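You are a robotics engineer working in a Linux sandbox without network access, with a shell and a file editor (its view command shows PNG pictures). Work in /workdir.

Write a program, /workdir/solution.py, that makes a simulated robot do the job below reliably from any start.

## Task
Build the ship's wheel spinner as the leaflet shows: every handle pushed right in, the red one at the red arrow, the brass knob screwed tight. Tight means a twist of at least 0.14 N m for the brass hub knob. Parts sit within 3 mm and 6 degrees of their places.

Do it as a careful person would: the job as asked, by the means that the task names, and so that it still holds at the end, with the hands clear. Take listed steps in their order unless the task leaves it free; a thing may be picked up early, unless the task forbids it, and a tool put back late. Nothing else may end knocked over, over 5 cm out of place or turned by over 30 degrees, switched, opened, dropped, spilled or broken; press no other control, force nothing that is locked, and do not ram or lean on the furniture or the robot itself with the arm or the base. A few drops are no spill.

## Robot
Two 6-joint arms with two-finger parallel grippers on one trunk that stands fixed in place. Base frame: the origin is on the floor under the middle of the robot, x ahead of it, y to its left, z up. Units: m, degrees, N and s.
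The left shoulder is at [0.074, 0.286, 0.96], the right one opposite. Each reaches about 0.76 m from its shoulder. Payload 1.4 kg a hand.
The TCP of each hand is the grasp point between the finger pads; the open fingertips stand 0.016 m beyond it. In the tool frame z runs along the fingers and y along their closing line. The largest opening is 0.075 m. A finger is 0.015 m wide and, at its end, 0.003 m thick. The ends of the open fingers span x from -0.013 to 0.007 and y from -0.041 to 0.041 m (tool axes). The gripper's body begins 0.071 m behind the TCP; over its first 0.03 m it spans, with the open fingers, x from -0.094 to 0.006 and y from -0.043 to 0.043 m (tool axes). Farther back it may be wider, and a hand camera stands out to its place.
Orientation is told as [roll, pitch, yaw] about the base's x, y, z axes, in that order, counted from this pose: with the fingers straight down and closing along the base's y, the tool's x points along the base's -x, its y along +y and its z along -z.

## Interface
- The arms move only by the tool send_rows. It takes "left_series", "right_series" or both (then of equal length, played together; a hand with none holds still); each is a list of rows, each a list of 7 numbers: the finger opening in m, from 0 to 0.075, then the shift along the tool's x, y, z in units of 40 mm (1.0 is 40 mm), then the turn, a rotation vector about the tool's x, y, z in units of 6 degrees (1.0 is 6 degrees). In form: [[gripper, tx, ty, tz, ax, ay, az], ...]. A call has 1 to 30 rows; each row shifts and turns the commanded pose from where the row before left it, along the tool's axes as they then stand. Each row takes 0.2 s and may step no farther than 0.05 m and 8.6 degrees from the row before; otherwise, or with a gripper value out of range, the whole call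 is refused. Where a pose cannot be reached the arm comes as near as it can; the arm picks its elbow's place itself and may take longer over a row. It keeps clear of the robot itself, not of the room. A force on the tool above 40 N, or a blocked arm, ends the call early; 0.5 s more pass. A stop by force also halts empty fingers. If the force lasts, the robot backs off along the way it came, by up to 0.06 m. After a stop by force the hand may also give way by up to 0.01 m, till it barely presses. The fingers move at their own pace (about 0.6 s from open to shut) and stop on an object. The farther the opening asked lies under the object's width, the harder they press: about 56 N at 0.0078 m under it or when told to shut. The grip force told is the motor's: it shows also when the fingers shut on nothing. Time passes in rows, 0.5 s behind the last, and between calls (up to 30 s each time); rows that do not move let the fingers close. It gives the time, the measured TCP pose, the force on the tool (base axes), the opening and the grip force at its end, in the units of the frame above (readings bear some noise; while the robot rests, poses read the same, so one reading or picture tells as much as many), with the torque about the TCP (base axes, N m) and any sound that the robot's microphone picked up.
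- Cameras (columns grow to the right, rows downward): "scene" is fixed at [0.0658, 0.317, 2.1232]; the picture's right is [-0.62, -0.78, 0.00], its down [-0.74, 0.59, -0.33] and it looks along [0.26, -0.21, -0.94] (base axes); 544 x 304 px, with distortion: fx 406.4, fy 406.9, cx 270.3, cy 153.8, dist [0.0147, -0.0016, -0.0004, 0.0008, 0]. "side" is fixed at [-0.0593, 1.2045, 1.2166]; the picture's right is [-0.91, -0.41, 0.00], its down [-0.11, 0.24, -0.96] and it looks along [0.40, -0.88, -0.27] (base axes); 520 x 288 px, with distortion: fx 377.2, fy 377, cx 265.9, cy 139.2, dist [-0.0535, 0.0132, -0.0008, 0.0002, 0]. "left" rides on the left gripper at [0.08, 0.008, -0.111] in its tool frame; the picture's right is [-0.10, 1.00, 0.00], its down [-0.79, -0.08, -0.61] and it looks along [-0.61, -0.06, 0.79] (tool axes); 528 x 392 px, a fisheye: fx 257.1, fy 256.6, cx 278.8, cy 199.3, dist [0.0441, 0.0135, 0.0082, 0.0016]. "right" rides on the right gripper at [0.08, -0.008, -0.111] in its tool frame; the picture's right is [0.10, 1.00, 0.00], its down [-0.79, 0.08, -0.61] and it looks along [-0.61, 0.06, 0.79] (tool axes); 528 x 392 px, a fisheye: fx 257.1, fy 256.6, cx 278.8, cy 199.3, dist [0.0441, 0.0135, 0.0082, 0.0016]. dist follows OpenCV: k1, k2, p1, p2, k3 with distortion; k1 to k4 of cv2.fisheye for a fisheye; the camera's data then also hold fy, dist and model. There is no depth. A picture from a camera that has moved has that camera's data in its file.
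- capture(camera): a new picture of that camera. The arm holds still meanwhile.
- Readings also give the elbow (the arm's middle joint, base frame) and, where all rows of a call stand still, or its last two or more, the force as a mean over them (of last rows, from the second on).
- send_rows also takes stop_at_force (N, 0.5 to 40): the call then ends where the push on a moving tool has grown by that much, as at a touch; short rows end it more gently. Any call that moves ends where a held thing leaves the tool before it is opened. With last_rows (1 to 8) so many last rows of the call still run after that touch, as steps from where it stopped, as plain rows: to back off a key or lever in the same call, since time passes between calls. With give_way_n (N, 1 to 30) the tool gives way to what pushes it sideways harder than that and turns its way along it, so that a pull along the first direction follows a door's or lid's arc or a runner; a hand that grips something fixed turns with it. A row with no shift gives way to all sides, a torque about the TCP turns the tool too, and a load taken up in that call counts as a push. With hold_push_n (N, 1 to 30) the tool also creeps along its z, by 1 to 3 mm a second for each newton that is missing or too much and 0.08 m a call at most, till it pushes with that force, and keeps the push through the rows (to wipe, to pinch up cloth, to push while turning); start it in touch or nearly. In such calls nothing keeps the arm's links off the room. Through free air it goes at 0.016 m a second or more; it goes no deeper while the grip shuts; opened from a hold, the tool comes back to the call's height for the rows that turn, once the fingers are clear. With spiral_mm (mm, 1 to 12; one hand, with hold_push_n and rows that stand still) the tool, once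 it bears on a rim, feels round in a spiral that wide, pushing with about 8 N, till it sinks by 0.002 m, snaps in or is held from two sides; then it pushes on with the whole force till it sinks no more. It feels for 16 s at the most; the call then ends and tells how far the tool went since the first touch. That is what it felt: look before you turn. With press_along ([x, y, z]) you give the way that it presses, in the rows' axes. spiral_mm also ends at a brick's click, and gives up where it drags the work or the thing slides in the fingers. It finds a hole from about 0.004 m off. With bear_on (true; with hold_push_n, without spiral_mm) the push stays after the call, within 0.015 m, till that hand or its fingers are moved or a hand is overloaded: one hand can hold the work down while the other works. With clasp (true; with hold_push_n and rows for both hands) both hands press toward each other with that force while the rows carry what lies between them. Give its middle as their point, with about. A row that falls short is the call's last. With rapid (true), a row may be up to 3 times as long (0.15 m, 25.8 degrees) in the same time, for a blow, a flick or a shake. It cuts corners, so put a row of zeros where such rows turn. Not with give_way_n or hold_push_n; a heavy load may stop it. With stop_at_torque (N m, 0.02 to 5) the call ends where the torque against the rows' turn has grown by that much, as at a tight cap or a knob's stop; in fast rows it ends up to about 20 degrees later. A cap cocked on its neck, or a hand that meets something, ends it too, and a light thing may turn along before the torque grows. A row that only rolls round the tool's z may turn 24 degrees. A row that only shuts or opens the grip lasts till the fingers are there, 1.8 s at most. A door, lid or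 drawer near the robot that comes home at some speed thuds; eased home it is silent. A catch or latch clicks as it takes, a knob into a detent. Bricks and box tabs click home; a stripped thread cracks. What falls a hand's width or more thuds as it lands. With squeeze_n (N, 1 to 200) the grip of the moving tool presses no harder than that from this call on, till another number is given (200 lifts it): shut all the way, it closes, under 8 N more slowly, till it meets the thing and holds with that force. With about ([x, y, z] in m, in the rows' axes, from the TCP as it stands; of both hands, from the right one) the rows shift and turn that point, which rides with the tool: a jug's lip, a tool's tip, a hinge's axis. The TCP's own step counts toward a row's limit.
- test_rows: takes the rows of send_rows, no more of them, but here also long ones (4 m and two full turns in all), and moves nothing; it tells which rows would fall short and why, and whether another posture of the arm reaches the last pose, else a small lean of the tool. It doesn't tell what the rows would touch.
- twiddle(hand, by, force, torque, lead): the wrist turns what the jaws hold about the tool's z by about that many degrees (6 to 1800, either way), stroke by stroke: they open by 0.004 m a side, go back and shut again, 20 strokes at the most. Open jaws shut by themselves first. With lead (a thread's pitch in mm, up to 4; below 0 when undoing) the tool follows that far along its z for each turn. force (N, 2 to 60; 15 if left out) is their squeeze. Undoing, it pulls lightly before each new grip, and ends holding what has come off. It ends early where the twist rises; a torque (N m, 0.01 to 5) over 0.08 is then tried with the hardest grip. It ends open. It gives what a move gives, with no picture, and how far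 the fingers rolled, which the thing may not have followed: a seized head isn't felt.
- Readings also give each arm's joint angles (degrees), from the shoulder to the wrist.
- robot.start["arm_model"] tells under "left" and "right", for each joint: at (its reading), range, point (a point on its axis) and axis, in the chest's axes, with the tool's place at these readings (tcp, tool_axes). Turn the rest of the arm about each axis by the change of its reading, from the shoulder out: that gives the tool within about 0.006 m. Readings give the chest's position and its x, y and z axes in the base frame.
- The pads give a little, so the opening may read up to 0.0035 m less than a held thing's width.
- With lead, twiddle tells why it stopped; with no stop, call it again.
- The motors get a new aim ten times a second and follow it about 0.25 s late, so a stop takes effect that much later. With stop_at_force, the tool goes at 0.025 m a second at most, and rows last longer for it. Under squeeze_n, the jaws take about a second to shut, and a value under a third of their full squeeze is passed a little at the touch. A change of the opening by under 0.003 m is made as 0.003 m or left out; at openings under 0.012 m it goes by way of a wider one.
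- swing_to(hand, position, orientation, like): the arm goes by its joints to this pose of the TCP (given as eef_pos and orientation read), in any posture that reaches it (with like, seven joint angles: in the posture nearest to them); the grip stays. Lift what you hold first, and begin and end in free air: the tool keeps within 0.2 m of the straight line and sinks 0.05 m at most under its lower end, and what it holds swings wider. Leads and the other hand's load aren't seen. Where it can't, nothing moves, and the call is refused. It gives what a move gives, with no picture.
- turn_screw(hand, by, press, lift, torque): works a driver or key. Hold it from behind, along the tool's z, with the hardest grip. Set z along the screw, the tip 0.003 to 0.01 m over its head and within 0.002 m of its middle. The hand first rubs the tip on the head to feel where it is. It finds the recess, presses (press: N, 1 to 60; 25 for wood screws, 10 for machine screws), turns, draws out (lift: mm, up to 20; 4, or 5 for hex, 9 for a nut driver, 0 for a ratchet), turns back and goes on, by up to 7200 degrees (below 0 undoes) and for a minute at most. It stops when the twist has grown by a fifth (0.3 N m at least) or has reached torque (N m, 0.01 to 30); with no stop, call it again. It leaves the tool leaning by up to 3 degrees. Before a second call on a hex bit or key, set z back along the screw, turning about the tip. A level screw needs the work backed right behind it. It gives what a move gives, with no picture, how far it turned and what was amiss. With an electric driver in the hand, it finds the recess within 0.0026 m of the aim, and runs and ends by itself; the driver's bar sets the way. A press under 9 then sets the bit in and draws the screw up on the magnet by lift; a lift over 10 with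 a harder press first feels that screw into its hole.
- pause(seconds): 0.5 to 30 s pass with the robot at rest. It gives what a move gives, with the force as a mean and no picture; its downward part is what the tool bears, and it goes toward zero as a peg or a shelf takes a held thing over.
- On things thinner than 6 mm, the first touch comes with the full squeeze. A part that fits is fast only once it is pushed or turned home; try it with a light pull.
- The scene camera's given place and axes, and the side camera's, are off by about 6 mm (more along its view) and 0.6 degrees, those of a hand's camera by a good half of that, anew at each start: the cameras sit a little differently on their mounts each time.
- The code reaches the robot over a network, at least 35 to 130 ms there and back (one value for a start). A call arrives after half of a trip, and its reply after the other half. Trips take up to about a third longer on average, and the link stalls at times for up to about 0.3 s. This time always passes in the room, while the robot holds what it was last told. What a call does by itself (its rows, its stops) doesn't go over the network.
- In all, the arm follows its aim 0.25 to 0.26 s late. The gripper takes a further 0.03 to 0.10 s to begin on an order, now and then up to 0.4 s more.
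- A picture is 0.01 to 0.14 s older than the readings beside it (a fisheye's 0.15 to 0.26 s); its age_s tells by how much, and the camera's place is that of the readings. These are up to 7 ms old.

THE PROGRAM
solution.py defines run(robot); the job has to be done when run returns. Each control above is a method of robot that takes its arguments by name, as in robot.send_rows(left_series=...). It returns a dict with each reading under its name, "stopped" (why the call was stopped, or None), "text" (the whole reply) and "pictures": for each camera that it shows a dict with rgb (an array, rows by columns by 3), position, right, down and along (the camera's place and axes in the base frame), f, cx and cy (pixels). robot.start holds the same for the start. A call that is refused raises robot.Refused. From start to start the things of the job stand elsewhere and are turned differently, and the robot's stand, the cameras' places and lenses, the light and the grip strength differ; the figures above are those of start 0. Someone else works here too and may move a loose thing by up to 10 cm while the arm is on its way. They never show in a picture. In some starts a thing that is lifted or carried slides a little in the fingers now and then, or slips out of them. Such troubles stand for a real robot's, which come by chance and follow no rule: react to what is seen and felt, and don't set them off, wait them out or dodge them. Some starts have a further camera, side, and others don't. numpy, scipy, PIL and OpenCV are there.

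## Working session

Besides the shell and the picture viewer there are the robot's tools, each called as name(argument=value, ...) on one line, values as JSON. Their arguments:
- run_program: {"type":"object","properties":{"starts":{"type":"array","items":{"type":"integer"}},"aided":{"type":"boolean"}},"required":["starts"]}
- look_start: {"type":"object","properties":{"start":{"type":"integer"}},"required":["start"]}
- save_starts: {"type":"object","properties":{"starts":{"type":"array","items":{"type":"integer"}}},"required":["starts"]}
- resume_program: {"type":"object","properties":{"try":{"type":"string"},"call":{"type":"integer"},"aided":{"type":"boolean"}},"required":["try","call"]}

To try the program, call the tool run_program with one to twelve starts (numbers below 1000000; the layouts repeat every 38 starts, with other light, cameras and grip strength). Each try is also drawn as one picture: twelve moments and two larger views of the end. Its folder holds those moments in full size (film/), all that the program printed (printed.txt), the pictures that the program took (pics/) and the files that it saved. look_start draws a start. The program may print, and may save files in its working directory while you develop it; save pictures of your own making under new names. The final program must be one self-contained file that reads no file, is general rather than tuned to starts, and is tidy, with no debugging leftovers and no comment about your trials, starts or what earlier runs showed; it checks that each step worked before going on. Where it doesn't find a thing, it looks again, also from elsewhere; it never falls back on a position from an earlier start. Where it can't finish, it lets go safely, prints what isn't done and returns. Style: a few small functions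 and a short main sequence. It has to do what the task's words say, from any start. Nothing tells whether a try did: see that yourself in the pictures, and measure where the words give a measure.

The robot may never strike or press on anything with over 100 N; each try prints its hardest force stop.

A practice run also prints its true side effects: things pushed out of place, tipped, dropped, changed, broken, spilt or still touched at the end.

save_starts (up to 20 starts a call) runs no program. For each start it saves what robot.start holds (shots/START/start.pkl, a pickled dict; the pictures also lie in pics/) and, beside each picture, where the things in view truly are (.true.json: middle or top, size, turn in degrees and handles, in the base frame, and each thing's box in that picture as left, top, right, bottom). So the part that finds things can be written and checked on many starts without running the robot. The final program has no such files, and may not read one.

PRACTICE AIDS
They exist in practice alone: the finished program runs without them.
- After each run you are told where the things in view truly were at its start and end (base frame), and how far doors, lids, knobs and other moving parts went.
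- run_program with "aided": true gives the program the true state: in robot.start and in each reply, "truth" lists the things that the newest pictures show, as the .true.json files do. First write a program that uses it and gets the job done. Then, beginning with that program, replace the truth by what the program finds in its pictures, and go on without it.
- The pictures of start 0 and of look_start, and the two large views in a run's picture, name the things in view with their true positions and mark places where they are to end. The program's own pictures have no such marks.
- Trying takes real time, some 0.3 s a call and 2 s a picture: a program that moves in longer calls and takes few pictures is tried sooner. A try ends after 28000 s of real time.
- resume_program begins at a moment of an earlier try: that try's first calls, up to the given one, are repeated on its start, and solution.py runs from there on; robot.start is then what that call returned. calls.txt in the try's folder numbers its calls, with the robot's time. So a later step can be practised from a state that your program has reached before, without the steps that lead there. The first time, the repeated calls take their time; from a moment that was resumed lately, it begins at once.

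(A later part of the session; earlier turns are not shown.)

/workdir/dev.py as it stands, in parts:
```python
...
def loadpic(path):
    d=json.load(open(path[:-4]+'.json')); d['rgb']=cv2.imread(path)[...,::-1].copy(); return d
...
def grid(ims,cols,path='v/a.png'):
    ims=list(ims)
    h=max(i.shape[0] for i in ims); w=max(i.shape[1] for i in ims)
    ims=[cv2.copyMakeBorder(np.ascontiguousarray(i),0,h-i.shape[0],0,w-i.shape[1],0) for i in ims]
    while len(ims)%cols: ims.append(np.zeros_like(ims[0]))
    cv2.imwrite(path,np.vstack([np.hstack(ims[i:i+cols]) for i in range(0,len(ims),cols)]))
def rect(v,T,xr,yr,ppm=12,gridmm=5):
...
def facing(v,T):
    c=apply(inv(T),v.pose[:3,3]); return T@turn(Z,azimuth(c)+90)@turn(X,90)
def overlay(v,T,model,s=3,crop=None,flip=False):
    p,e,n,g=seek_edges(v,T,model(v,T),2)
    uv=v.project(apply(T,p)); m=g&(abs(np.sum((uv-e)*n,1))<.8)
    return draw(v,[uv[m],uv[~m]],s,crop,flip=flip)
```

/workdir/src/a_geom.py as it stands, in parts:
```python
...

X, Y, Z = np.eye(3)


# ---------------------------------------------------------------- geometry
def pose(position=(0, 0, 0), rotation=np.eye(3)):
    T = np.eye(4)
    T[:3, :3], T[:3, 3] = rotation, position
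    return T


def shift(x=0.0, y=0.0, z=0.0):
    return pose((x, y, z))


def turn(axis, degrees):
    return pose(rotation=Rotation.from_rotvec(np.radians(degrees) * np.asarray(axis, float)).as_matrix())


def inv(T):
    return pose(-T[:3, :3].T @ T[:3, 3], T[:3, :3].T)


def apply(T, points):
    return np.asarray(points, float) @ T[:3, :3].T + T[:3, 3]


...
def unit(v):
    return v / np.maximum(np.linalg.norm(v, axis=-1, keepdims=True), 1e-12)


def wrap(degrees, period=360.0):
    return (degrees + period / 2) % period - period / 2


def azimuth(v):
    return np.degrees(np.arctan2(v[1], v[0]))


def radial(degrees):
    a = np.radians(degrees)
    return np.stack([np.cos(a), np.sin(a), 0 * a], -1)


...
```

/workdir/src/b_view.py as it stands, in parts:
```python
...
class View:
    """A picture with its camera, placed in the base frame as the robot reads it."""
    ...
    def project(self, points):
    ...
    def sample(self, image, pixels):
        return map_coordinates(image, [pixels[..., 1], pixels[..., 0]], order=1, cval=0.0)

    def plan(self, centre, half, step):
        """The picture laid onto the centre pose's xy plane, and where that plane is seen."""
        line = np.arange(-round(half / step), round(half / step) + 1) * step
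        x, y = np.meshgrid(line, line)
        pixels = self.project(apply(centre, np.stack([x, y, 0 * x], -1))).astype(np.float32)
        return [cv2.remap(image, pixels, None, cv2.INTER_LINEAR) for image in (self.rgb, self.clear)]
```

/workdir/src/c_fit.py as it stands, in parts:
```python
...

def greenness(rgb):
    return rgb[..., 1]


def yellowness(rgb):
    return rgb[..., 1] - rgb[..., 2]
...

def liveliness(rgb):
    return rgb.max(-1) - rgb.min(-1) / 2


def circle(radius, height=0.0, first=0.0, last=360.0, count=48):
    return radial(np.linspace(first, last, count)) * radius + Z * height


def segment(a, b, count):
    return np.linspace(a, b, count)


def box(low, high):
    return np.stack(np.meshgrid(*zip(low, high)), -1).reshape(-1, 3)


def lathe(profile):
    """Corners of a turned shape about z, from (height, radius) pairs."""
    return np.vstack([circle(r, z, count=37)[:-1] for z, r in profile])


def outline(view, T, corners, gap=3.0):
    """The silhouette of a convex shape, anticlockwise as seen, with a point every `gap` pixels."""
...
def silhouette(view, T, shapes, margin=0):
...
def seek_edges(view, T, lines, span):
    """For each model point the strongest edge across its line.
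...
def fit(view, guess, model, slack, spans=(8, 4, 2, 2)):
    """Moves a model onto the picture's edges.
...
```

View /workdir/v/a.png

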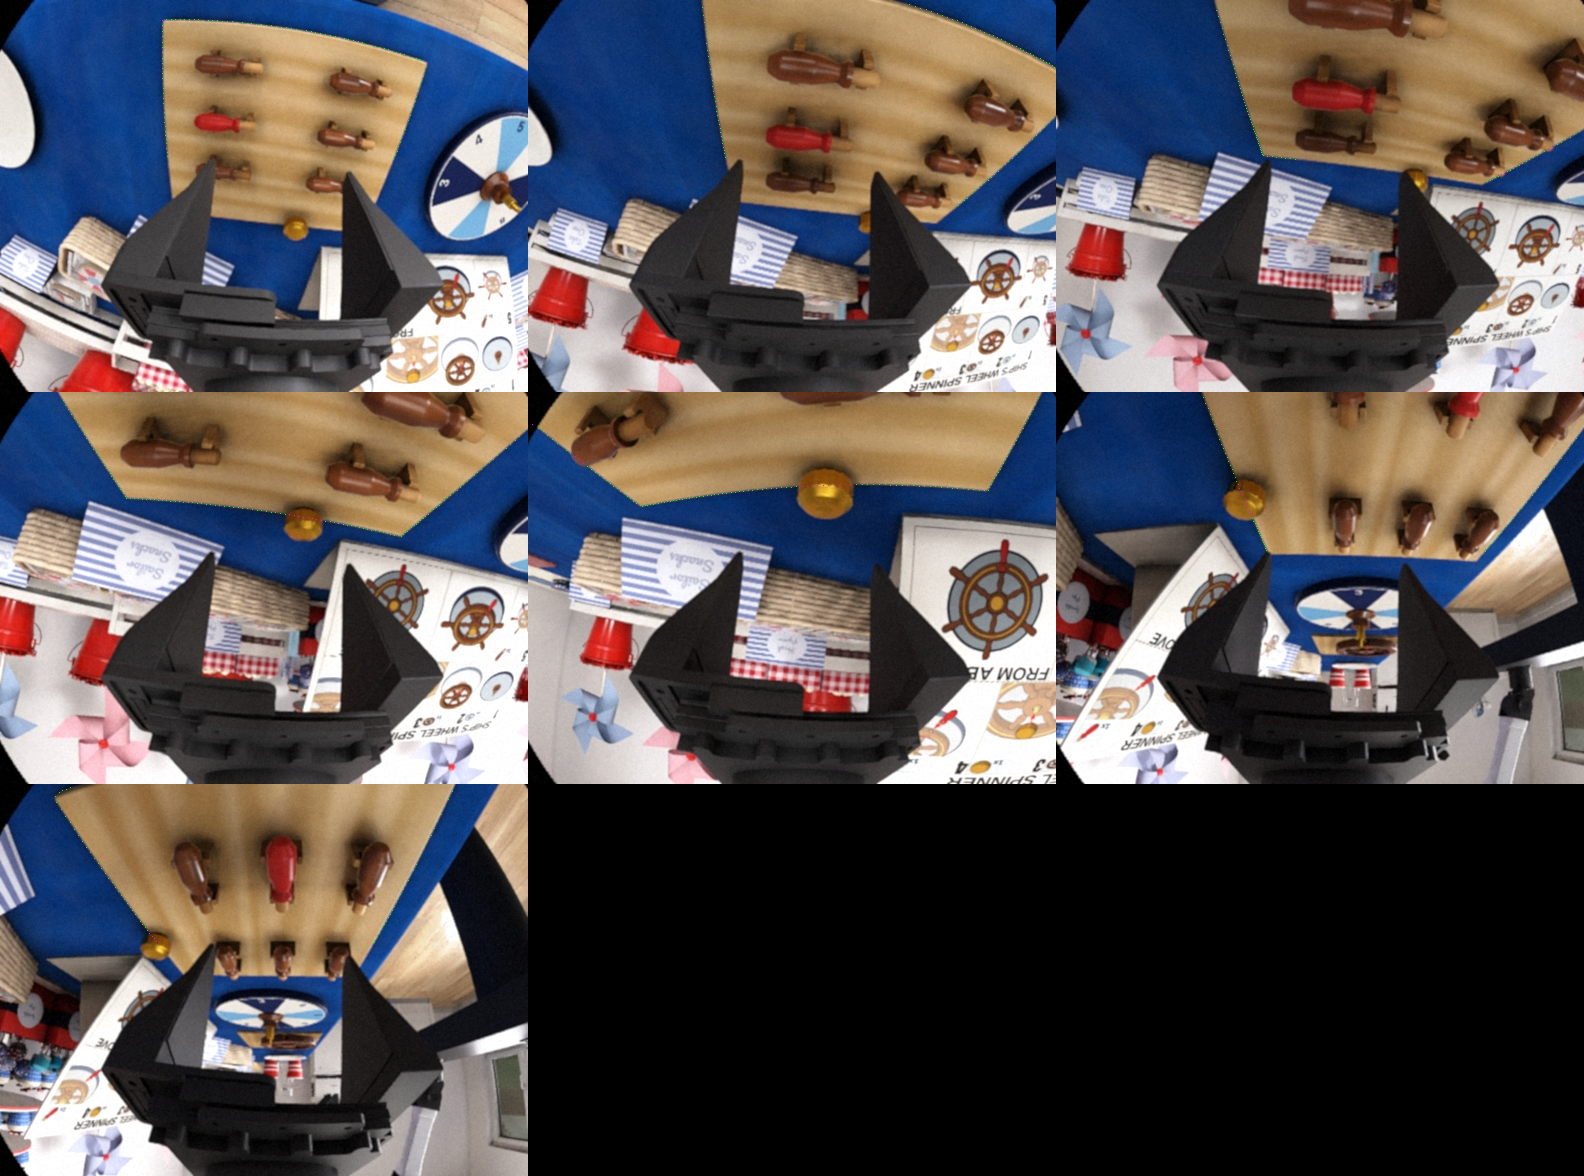

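```bash
cd /workdir; cat > t6.py <<'E'
exec(open('dev.py').read())
D=pickle.load(open('board5.pkl','rb'))
P='runs/005_start0/pics/'
B=box((-.12,-.135,-.009),(.12,.135,0))
def board(v,T): return [(outline(v,T,B,4),warmth,None)]
T0=shift(.512,-.215,.769)
def get(f):
    v=View(loadpic(f)); v.clear[300:]=0;v.clear[160:,120:430]=0;v.clear[:3]=0
    return v,fit(v,T0,board,[.02]*3+[5]*3,(25,16,8,4,2,2))[0]@inv(T0)
ims=[]
for f,c in [(P+'055_right.png',(.432,-.277)),(P+'059_right.png',(.49,-.277)),('runs/004_start0/pics/023_right.png',(.432,-.277)),('runs/004_start0/pics/036_right.png',(.548,-.277))]:
    v,W=get(f); H=W@shift(*c,.788)@turn(Z,82)@turn(Y,90)
    e=apply(inv(H),v.pose[:3,3]); print(e)
    ims.append(rect(v,facing(v,H)@turn(Z,90),(-40,40),(-22,22),10))
for f in [P+'065_right.png','runs/004_start0/pics/036_right.png']:
    v,W=get(f); H=W@shift(.625,-.181,.769); print(apply(inv(H),v.pose[:3,3]))
    ims.append(rect(v,facing(v,H),(-40,40),(-10,40),10))
grid(ims,2)
E
python3 t6.py
```

```text
[-0.1272  0.0737 -0.0252]
[-0.0952  0.117  -0.0281]
[-0.1658  0.0041 -0.0631]
[-0.0774  0.1254  0.0637]
[-0.1228  0.0282  0.1059]
[-0.1924 -0.0154  0.0964]
```

View /workdir/v/a.png

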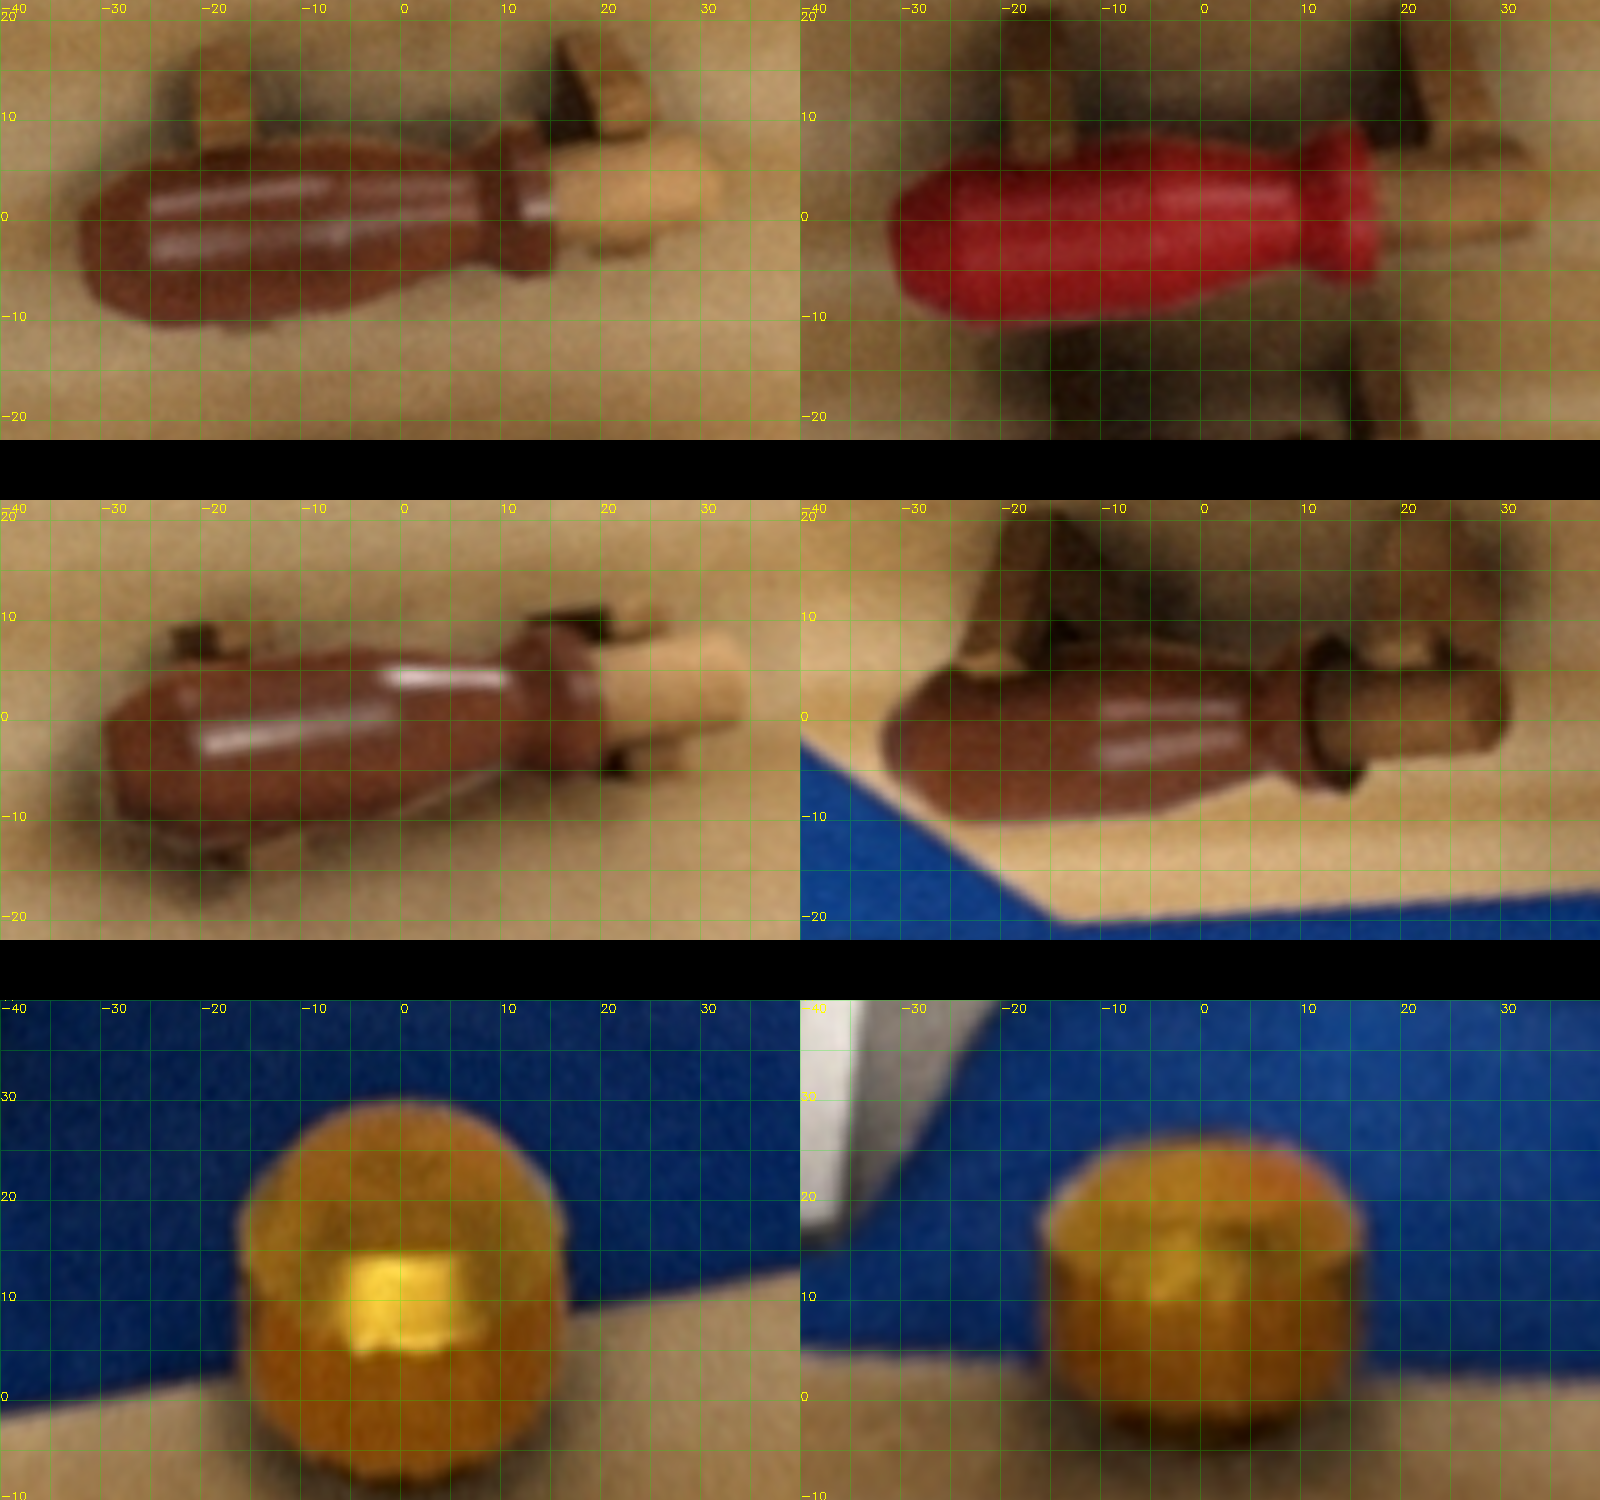

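```bash
cd /workdir; cat > t7.py <<'E'
exec(open('dev.py').read())
def nominal(h):
    s=1 if h=='left' else -1
    R=np.column_stack([[-.0975*s,.9952,0],[-.786,-.0775*s,-.6134],[-.6105,-.0595*s,.7898]])
    return pose((.0805,.008*s,-.1107),Rotation.from_matrix(R).as_matrix())
zi=np.array([12,6,0,-10,-20,-30])/1e3; xi=np.array([-11,-16,-20,-27,-34,-41])/1e3
zo=np.array([13,6,0,-6,-12,-18,-24,-32,-40])/1e3; to=np.array([3,4,5,6.5,8,10,12.5,16,19.5])/1e3
def model_for(w):
    def model(v,T):
        L=[]
        for s in(1,-1):
            z=np.linspace(zi[0],zi[-1],24); a=np.c_[np.interp(-z,-zi,xi),0*z+s*w/2,z]
            z=np.linspace(zo[0],zo[-1],36); b=np.c_[0*z+.006,s*(w/2+np.interp(-z,-zo,to)),z]
            L+=[(a[::-s],liveliness,None),(b[::s],liveliness,None)]
        return L
    return model
V=[]
for s in range(38):
    S=pickle.load(open(f'shots/{s}/start.pkl','rb'))
    for h in('left','right'):
        v=View(S['pictures'][h]); v.pose=nominal(h); V.append((v,.075))
L=pickle.load(open('runs/006_start0/log.pkl','rb'))
for i,w in enumerate((.075,.05,.03,.015)):
    for j,h in enumerate(('left','right')):
        v=View(L[2*i+j]['pictures'][h]); v.pose=nominal(h); V.append((v,w))
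for it in range(5):
    Ts=[];Q=[];ri=[];ro=[]
    for v,w in V:
        T,q=fit(v,np.eye(4),model_for(w),[.004]*3+[.05]*3,(14,10,6,3,2)); Ts.append(T);Q.append(q)
    m=np.median([T[:3,3] for T in Ts[:76]],0); 
    for (v,w),T in zip(V[:76],Ts):
        for k,l in enumerate(model_for(w)(v,T)):
            p,e,n,g=seek_edges(v,T,[l],3)
            d=X if k%2==0 else Y*(1 if k<2 else -1)
            uv=v.project(apply(T,p)); J=np.sum((v.project(apply(T,p+1e-4*d))-uv)*n,1)/1e-4
            r=np.sum((e-uv)*n,1)/J
            (ri if k%2==0 else ro).append(np.c_[p[g,2],r[g]])
    ri=np.vstack(ri);ro=np.vstack(ro)
    xi=xi+[np.median(ri[abs(ri[:,0]-z)<.003,1]) for z in zi]
    to=to+[np.median(ro[abs(ro[:,0]-z)<.003,1]) for z in zo]
    if it<3: xi+=m[0]; zi=zi+m[2]; zo=zo+m[2]
    print(m*1e3,np.std([T[:3,3] for T in Ts[:76]],0)*1e3,np.percentile(Q,[0,10,50]))
print(zi*1e3,xi*1e3,zo*1e3,to*1e3)
for T,q in zip(Ts[:2]+Ts[76:],Q[:2]+Q[76:]): print(T[:3,3]*1e3,q)
o=np.argsort(Q)
grid([overlay(V[i][0],Ts[i],model_for(V[i][1]),2,(110,150,450,320)) for i in list(o[:4])+[0,1]],2)
E
python3 t7.py
```

```text
[ 1.3265 -0.6344 -2.5783] [2.777  2.0254 3.1531] [0.525  0.7775 0.8875]
[ 1.004  -0.6328  0.9252] [2.7626 2.0264 3.1041] [0.5167 0.7942 0.925 ]
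[ 0.7703 -0.6312  0.9363] [2.7809 2.0332 3.1091] [0.525  0.8    0.9083]
[ 0.5608 -0.6219  0.5953] [2.7915 2.0377 3.1358] [0.5167 0.7942 0.9167]
[ 0.5557 -0.6043  0.6088] [2.7948 2.038  3.1343] [0.525  0.8025 0.925 ]
[ 11.2832   5.2832  -0.7168 -10.7168 -20.7168 -30.7168] [ -7.6591 -13.0381 -18.0721 -24.4342 -30.3986 -36.6993] [ 12.2832   5.2832  -0.7168  -6.7168 -12.7168 -18.7168 -24.7168 -32.7168 -40.7168] [ 3.0319  4.3455  5.4118  6.4658  7.6083 10.0564 12.5713 15.9137 19.2939]
[-1.4777 -0.0542  1.7989] 0.9666666666666667
[ 3.3539  0.2333 -1.4291] 0.925
[-1.5361 -0.0888  1.2776] 0.9666666666666667
[ 3.3536  0.2313 -1.4769] 0.9583333333333334
[-1.173  -0.1048  0.4495] 0.9
[ 3.7185  0.2442 -2.3386] 0.825
[-0.4669 -0.1032 -0.8503] 0.9
[ 4.218   0.2392 -3.2931] 0.8583333333333333
[-0.0708 -0.0575 -1.2166] 0.8
[ 3.9377  0.2568 -2.4411] 0.7
```

View /workdir/v/a.png

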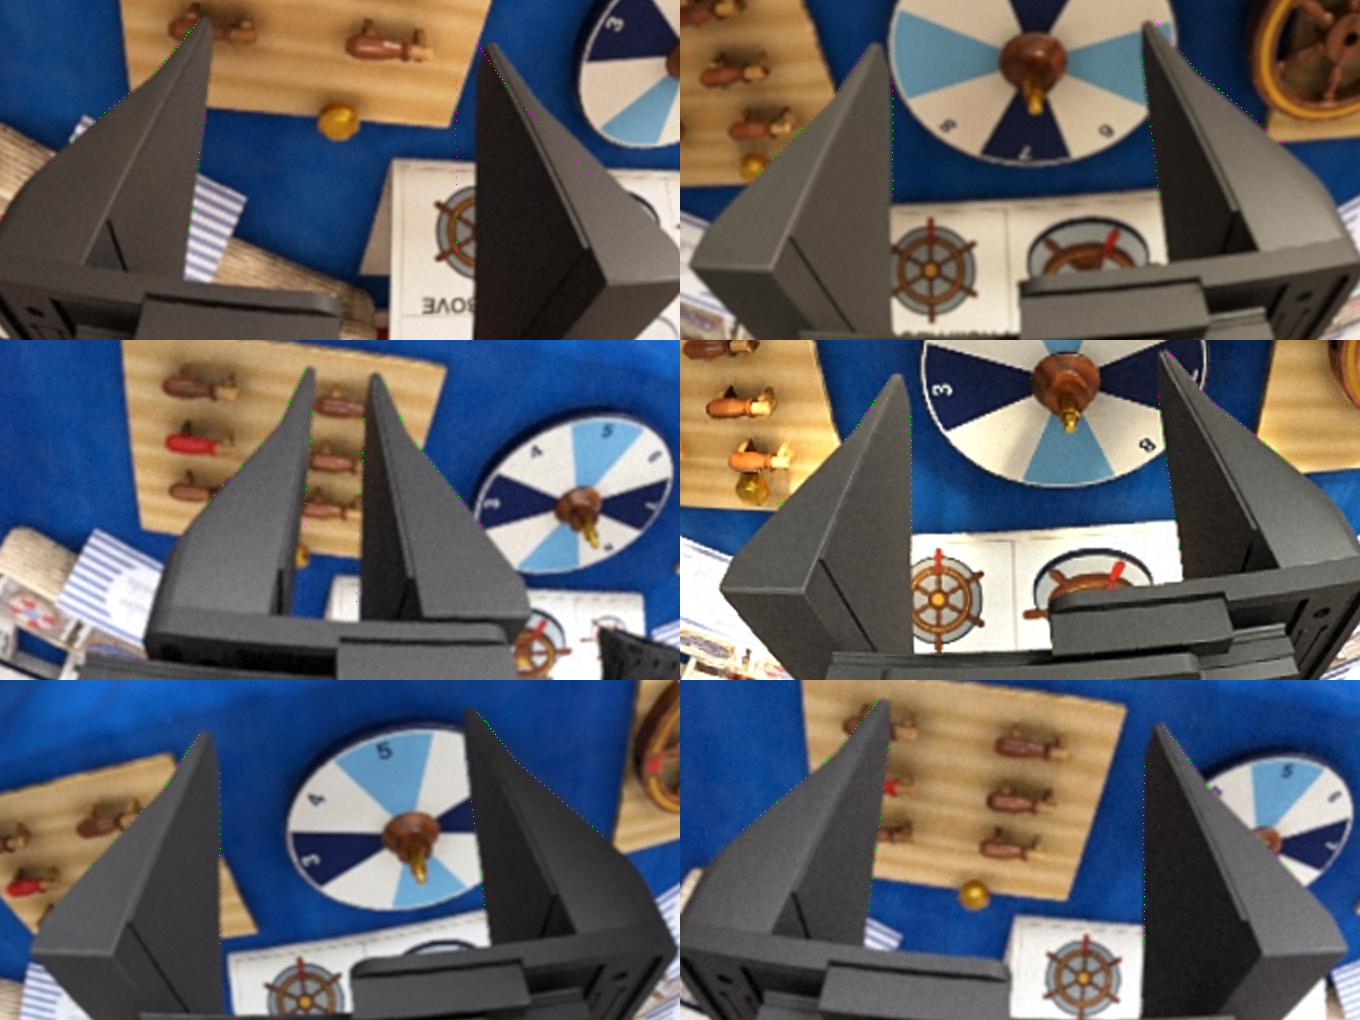

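```bash
cd /workdir; python3 - <<'E'
exec(open('dev.py').read())
ims=[]
for s in range(38):
    im=cv2.imread(f'shots/{s}/pics/000_left.png')[60:290,40:528]
    im=cv2.resize(im,None,fx=.7,fy=.7,interpolation=cv2.INTER_AREA); cv2.putText(im,str(s),(3,14),0,.5,(0,255,255),1); ims.append(im)
grid(ims,5)
E
```

```text
(no output)
```

View /workdir/v/a.png

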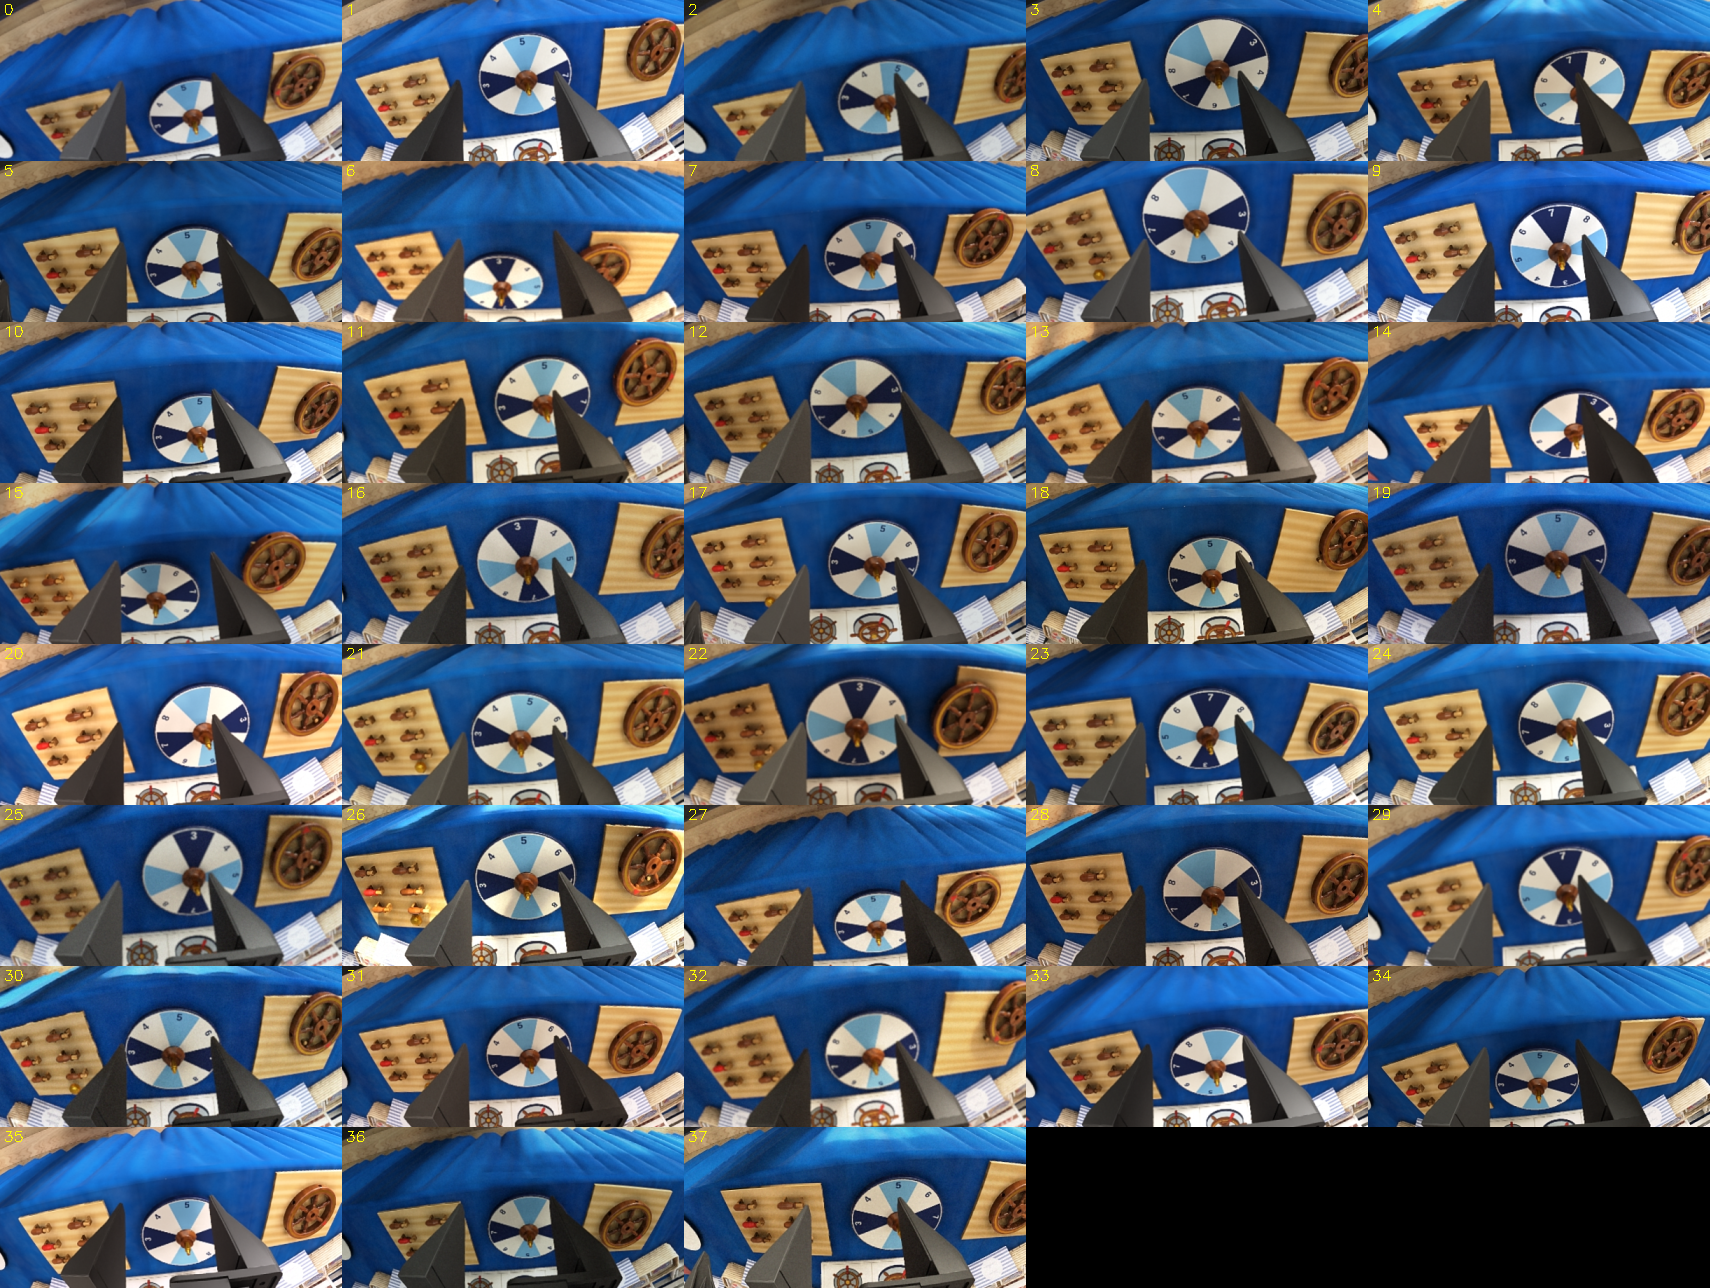

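```bash
cd /workdir; cat > src/d_models.py <<'E'


# ---------------------------------------------------------------- the parts

TABLE = 0.76
DISC_TOP, BOARD_TOP = TABLE + 0.016, TABLE + 0.009
WHEEL_THICK, WHEEL_TOP = 0.022, 0.046       # the top of the mounted wheel, over the disc
STUD_TOP = 0.059
RIM_IN, RIM_OUT = 0.066, 0.086
CRADLE = 0.019                              # a handle's axis over its board
COLLAR, PEG_TIP = 0.016, 0.031              # along a handle, from its middle

BOARD = box((-0.12, -0.135, -0.009), (0.12, 0.135, 0))
POST = [lathe([(0, 0.0265), (0.012, 0.015)]), lathe([(0.012, 0.015), (0.024, 0.016)]),
        lathe([(0.024, 0.007), (STUD_TOP, 0.005)])]
KNOB = lathe([(0, 0.0095), (0.004, 0.016), (0.0175, 0.016), (0.022, 0.011), (0.025, 0.003)])
BULB, NECK, PEG = (apply(turn(Y, 90), lathe(profile)) for profile in (
    [(-0.031, 0.005), (-0.024, 0.009), (-0.007, 0.0083), (0.0085, 0.0052)],
    [(0.0085, 0.0052), (0.012, 0.0075), (COLLAR, 0.0075)],
    [(COLLAR, 0.005), (0.030, 0.005), (PEG_TIP, 0.004)]))
RIM_PROFILE = [(0, RIM_OUT - 0.003), (-0.003, RIM_OUT), (-0.019, RIM_OUT), (-WHEEL_THICK, RIM_OUT - 0.003)]
HUB = lathe([(0, 0.022), (-WHEEL_THICK, 0.022)])
SPOKES = [apply(turn(Z, a) @ shift(z=-WHEEL_THICK / 2) @ turn(Y, 90),
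                lathe([(0.026, 0.0037), (0.043, 0.0057), (0.058, 0.0037)])) for a in range(0, 360, 60)]
RIM = [np.vstack([circle(r, z, a, a + 20, 3) for r in (RIM_IN, RIM_OUT) for z in (0, -WHEEL_THICK)])
       for a in range(0, 360, 20)]
ARROW = np.array([(0.069, -0.0105, 0), (0.084, 0, 0), (0.069, 0.0105, 0)])

# A finger in the tool's axes: at each z, the x of its slanted edge and its thickness.
FINGER_Z = np.array([-62, -41, -25, -13, -1, 5, 12, 16]) / 1000
FINGER_BACK = np.array([-58, -43, -33, -25.7, -18.1, -13.3, -7.3, -3]) / 1000
FINGER_THICK = np.array([27, 19.4, 12.7, 7.7, 5.5, 4.4, 3.1, 2.5]) / 1000


def finger_edge(z, side, opening, outer):
    x = np.full(len(z), 0.006) if outer else np.interp(z, FINGER_Z, FINGER_BACK)
    return np.column_stack([x, side * (opening / 2 + outer * np.interp(z, FINGER_Z, FINGER_THICK)), z])


def gripper_shapes(opening):
    shapes = [box((-0.094, -0.06, -0.105), (0.008, 0.06, -0.061))]
    for side in (1, -1):
        for z in (FINGER_Z[:4], FINGER_Z[3:]):
            outer = finger_edge(z, side, opening, True)
            inner = outer * [1, 0, 1] + [0, side * opening / 2, 0]
            shapes.append(np.vstack([outer, inner, finger_edge(z, side, opening, False)]))
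    return shapes


def wheel_shapes():
    return RIM + SPOKES + [HUB]


def fingers_model(view, T):
    lines = []
    for side in (1, -1):
        lines.append((finger_edge(np.linspace(0.011, -0.03, 24), side, OPEN, False)[::-side], liveliness, None))
        lines.append((finger_edge(np.linspace(0.012, -0.04, 36), side, OPEN, True)[::side], liveliness, None))
    return lines


def base_model(view, T):
    """The dial's white border and the edges of its eight fields."""
    free = 1 - silhouette(view, T, POST, 2)
    lines = [(circle(0.109, count=140), redness, free)]
    for k in range(8):
        lines.append((segment(0.032 * radial(45 * k), 0.102 * radial(45 * k), 24)[::1 if k % 2 else -1], redness, free))
    return lines


def board_model(view, T):
    return [(outline(view, T, BOARD, 4), warmth, None)]


def wheel_outline_model(view, T):
    return [(outline(view, T, lathe(RIM_PROFILE), 4), brownness, None)]


def hole_edge(angle):
    around = np.linspace(2 * np.pi, 0, 25)
    return apply(turn(Z, angle), np.column_stack(
        [np.full(25, RIM_OUT), 0.0054 * np.cos(around), 0.0054 * np.sin(around) - WHEEL_THICK / 2]))


def wheel_model(view, T):
    """The brass inlay, the arrow, the spokes and the holes that face the camera."""
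    lines = [(circle(0.080, 0, 16, 344, 110), yellowness, None),
             (circle(0.0735, 0, 344, 16, 110), yellowness, None)]
    lines += [(segment(ARROW[k - 1], ARROW[k], 10)[1:-1], scarlet, None) for k in range(3)]
    free = 1 - silhouette(view, T, RIM + [HUB, lathe([(0, 0.017), (0.035, 0.017)])], 2)
    lines += [(outline(view, T, spoke), brownness, free) for spoke in SPOKES]
    eye = apply(inv(T), view.pose[:3, 3])
    for angle in range(0, 360, 60):
        if unit(eye - RIM_OUT * radial(angle)) @ radial(angle) > 0.45:
            lines.append((hole_edge(angle), redness, None))
    return lines


def handle_model(view, T):
    bulb, neck = (1 - silhouette(view, T, [shape], 1) for shape in (BULB, NECK))
    return [(outline(view, T, BULB, 2), brownness, neck), (outline(view, T, NECK, 2), brownness, bulb)]


def knob_model(view, T):
    return [(outline(view, T, KNOB, 2), brassiness, None)]
E
python3 - <<'E'
s=open('/workdir/src/c_fit.py').read()
s=s.replace('''def liveliness''','''def scarlet(rgb):
    return rgb[..., 0] - 2 * rgb[..., 1]


def brassiness(rgb):
    return (rgb[..., 0] + rgb[..., 1]) / 2 - 2 * rgb[..., 2]


def liveliness''').replace('''def greenness(rgb):
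    return rgb[..., 1]


''','')
open('/workdir/src/c_fit.py','w').write(s)
s=open('/workdir/src/a_geom.py').read()
s=s.replace("X, Y, Z = np.eye(3)\n","X, Y, Z = np.eye(3)\nOPEN = 0.075\n")
open('/workdir/src/a_geom.py','w').write(s)
E
cat > src/e_search.py <<'E'


# ---------------------------------------------------------------- searching

def ratio(rgb, a, b):
    return np.log((rgb[..., a] + 8) / (rgb[..., b] + 8))


def match(image, seen, template, weight):
    """Normalised correlation of a template with the seen part of an image, lower where little is seen."""
    def over(a, b):
        return cv2.filter2D(np.float64(a), -1, np.float64(b), borderType=cv2.BORDER_CONSTANT)

    count = np.maximum(over(seen, weight), 1e-6)
    mean_i, mean_t = over(seen * image, weight) / count, over(seen, weight * template) / count
    spread_i = over(seen * image ** 2, weight) / count - mean_i ** 2
    spread_t = over(seen, weight * template ** 2) / count - mean_t ** 2
    both = over(seen * image, weight * template) / count - mean_i * mean_t
    return both / np.sqrt((np.abs(spread_i) + 0.004) * (np.abs(spread_t) + 1e-3)) * np.sqrt(count / weight.sum())


def search(view, near, reach, pattern, count=1):
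    """The best places for a pattern within `reach` of a pose, in that pose's plane: (score, pose) pairs."""
    measure, draw, size, step, yaws = pattern
    rgb, seen = view.plan(near, reach + size, step)
    image = measure(rgb)
    line = np.arange(-round(size / step), round(size / step) + 1) * step
    grid = np.stack([*np.meshgrid(line, line), np.zeros((len(line),) * 2)], -1)
    scores = np.array([match(image, seen, *draw(*np.moveaxis(apply(turn(Z, -yaw), grid), -1, 0)[:2])) for yaw in yaws])
    rows, columns = (np.indices(image.shape) - len(image) // 2) * step
    best = np.where(np.hypot(rows, columns) <= reach, scores.max(0), -1)
    found = []
    for _ in range(count):
        at = np.unravel_index(np.argmax(best), best.shape)
        found.append((best[at], near @ shift(columns[at], rows[at]) @ turn(Z, yaws[np.argmax(scores[:, at[0], at[1]])])))
        best[np.hypot(rows - rows[at], columns - columns[at]) < size * 0.6] = -1
    return found


def draw_base(x, y):
    r, field = np.hypot(x, y), (np.degrees(np.arctan2(y, x)) // 45 % 4).astype(int)
    return np.where(r < 0.109, np.array([0.5, 1, 0.1, 1])[field], 0.05), (r > 0.035) & (r < 0.13)


def draw_board(x, y):
    beyond = np.maximum(abs(x) - 0.12, abs(y) - 0.135)
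    return 1.0 * (beyond < 0), abs(beyond) < 0.03


def draw_wheel(x, y):
    r = np.hypot(x, y)
    aside = r * abs(np.sin(np.radians(wrap(np.degrees(np.arctan2(y, x)), 60))))
    return np.where((r > RIM_IN) & (r < RIM_OUT), 0.8, 1.0 * ((r < 0.024) | (aside < 0.005) & (r < RIM_OUT))), r < 0.105


def draw_handle(x, y):
    radius = np.interp(x, [-0.033, -0.024, -0.007, 0.0085, 0.012, 0.017], [0.005, 0.009, 0.0083, 0.0055, 0.0075, 0.0075],
                       left=0, right=0)
    return 1.0 * (abs(y) < radius), (abs(y) < 0.016) & (abs(x + 0.007) < 0.033)


def draw_knob(x, y):
    return 1.0 * (np.hypot(x, y) < 0.018), np.hypot(x, y) < 0.032


def brown_part(rgb):
    return np.clip((ratio(rgb, 0, 1) - 0.25) / 0.4, 0, 1)


def brass_part(rgb):
    return np.clip((ratio(rgb, 1, 2) - 0.6) / 0.6, 0, 1)


BASE_PATTERN = lambda rgb: rgb[..., 0] / 200, draw_base, 0.13, 0.004, range(0, 180, 10)
BOARD_PATTERN = lambda rgb: np.clip(ratio(rgb, 0, 2) + 0.8, 0, 1), draw_board, 0.2, 0.006, range(-30, 31, 6)
WHEEL_PATTERN = brown_part, draw_wheel, 0.105, 0.003, range(0, 60, 6)
HANDLE_PATTERN = brown_part, draw_handle, 0.044, 0.002, range(0, 360, 15)
KNOB_PATTERN = brass_part, draw_knob, 0.032, 0.002, [0]
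LOOSE = [0.015, 0.015, 0.015, 5, 5, 8]


def find_base(view, near, reach):
    score, T = search(view, near, reach, BASE_PATTERN)[0]
    return fit(view, T, base_model, LOOSE, (12, 8, 4, 2, 2))


def find_board(view, near, reach):
    score, T = search(view, near, reach, BOARD_PATTERN)[0]
    return fit(view, T, board_model, LOOSE, (16, 10, 5, 2, 2))


def turned_to_arrow(view, T):
    spots = np.array([apply(turn(Z, a), box((0.071, -0.003, 0), (0.077, 0.003, 0))) for a in range(0, 360, 60)])
    pixels = view.project(apply(T, spots))
    red = np.mean(view.sample(ratio(view.rgb, 0, 1) * view.clear, pixels), axis=1)
    return T @ turn(Z, 60 * np.argmax(red)), red


def find_wheel(view, near, reach):
    score, T = search(view, near, reach, WHEEL_PATTERN)[0]
    T, _ = fit(view, T, wheel_outline_model, [0.015, 0.015, 0.015, 3, 3, 0.1], (12, 6, 3))
    T, red = turned_to_arrow(view, T)
    return fit(view, T, wheel_model, LOOSE, (5, 4, 3, 2, 2))
E
cat >> dev.py <<'E'
def nominal(h):
    s=1 if h=='left' else -1
    R=np.column_stack([[-.0975*s,.9952,0],[-.786,-.0775*s,-.6134],[-.6105,-.0595*s,.7898]])
    return pose((.0805,.008*s,-.1107),Rotation.from_matrix(R).as_matrix())
def calib(pic,h):
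    v=View(pic); v.pose=nominal(h)
    R=[fit(v,shift(*d),fingers_model,[.005]*3+[.3]*3,(10,6,3,2)) for d in [(0,0,0),(.003,0,-.004),(-.003,0,.004),(0,.003,0),(0,-.003,0)]]
    T,q=max(R,key=lambda r:r[1])
    return inv(T)@v.pose,q
def handview(pic,h,mount,w=.075):
    v=View(pic); tool=v.pose@inv(nominal(h)); v.pose=tool@mount
    v.clear=1-silhouette(v,tool,gripper_shapes(w),3)
    yy,xx=np.indices(v.clear.shape); v.clear[np.hypot(xx-v.middle[0],yy-v.middle[1])>300]=0
    v.clear[:3]=0;v.clear[-3:]=0;v.clear[:,:3]=0;v.clear[:,-3:]=0
    return v
def desc(T): return f"{T[:3,3]*1e3} tilt {np.degrees(np.cross(Z,T[:3,2]))[:2].round(1)} yaw {azimuth(T[:3,0]):.1f}"
E
cat > t8.py <<'E'
exec(open('dev.py').read())
import time
P='runs/005_start0/pics/'
M,q=calib(loadpic(P+'000_left.png'),'left')
ims=[]
for f in [P+'030',P+'034',P+'037',P+'040',P+'044',P+'047','runs/004_start0/pics/059']:
    v=handview(loadpic(f+'_left.png'),'left',M); t=time.time()
    T,q=find_wheel(v,shift(.475,.397,.791),.1); print(f,desc(T),q,time.time()-t)
    v.rgb[v.clear==0]*=.6
    ims.append(overlay(v,T,wheel_model,2,(110,0,470,260)))
    if f[-3:]=='037': a=rect(v,T,(-90,90),(-90,90),4,10)
    if f[-3:]=='059': 
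        e=apply(inv(T),v.pose[:3,3]); b=[rect(v,T@turn(Z,k)@shift(RIM_OUT,0,0)@turn(Z,90)@turn(X,90),(-20,20),(-30,6),10) for k in range(0,360,60) if unit(e-RIM_OUT*radial(k))@radial(k)>.2]
grid(ims[1:],2); grid([a]+b,3,'v/b.png')
E
python3 t8.py
```

```text
runs/005_start0/pics/030 [476.756  392.3292 787.5276] tilt [-2.3 -2.8] yaw -81.1 0.8368580060422961 0.736546516418457
runs/005_start0/pics/034 [482.8804 397.5793 791.3149] tilt [-1.6 -3.1] yaw -80.8 0.7942857142857143 0.7398202419281006
runs/005_start0/pics/037 [480.7458 397.3139 791.3017] tilt [-1.7 -3.2] yaw -80.8 0.7464788732394366 0.6375839710235596
runs/005_start0/pics/040 [478.1469 399.1141 796.6718] tilt [-2.3 -2.2] yaw -82.1 0.7073863636363636 0.6465063095092773
runs/005_start0/pics/044 [462.9675 405.2836 806.9347] tilt [ 0.1 -0.3] yaw 156.3 0.30618892508143325 0.6389219760894775
runs/005_start0/pics/047 [485.0264 399.3347 795.5992] tilt [-2.5 -4.7] yaw -82.1 0.751412429378531 0.6429779529571533
runs/004_start0/pics/059 [447.8912 407.1841 793.8984] tilt [1.  6.4] yaw -148.3 0.14527027027027026 0.6409337520599365
```

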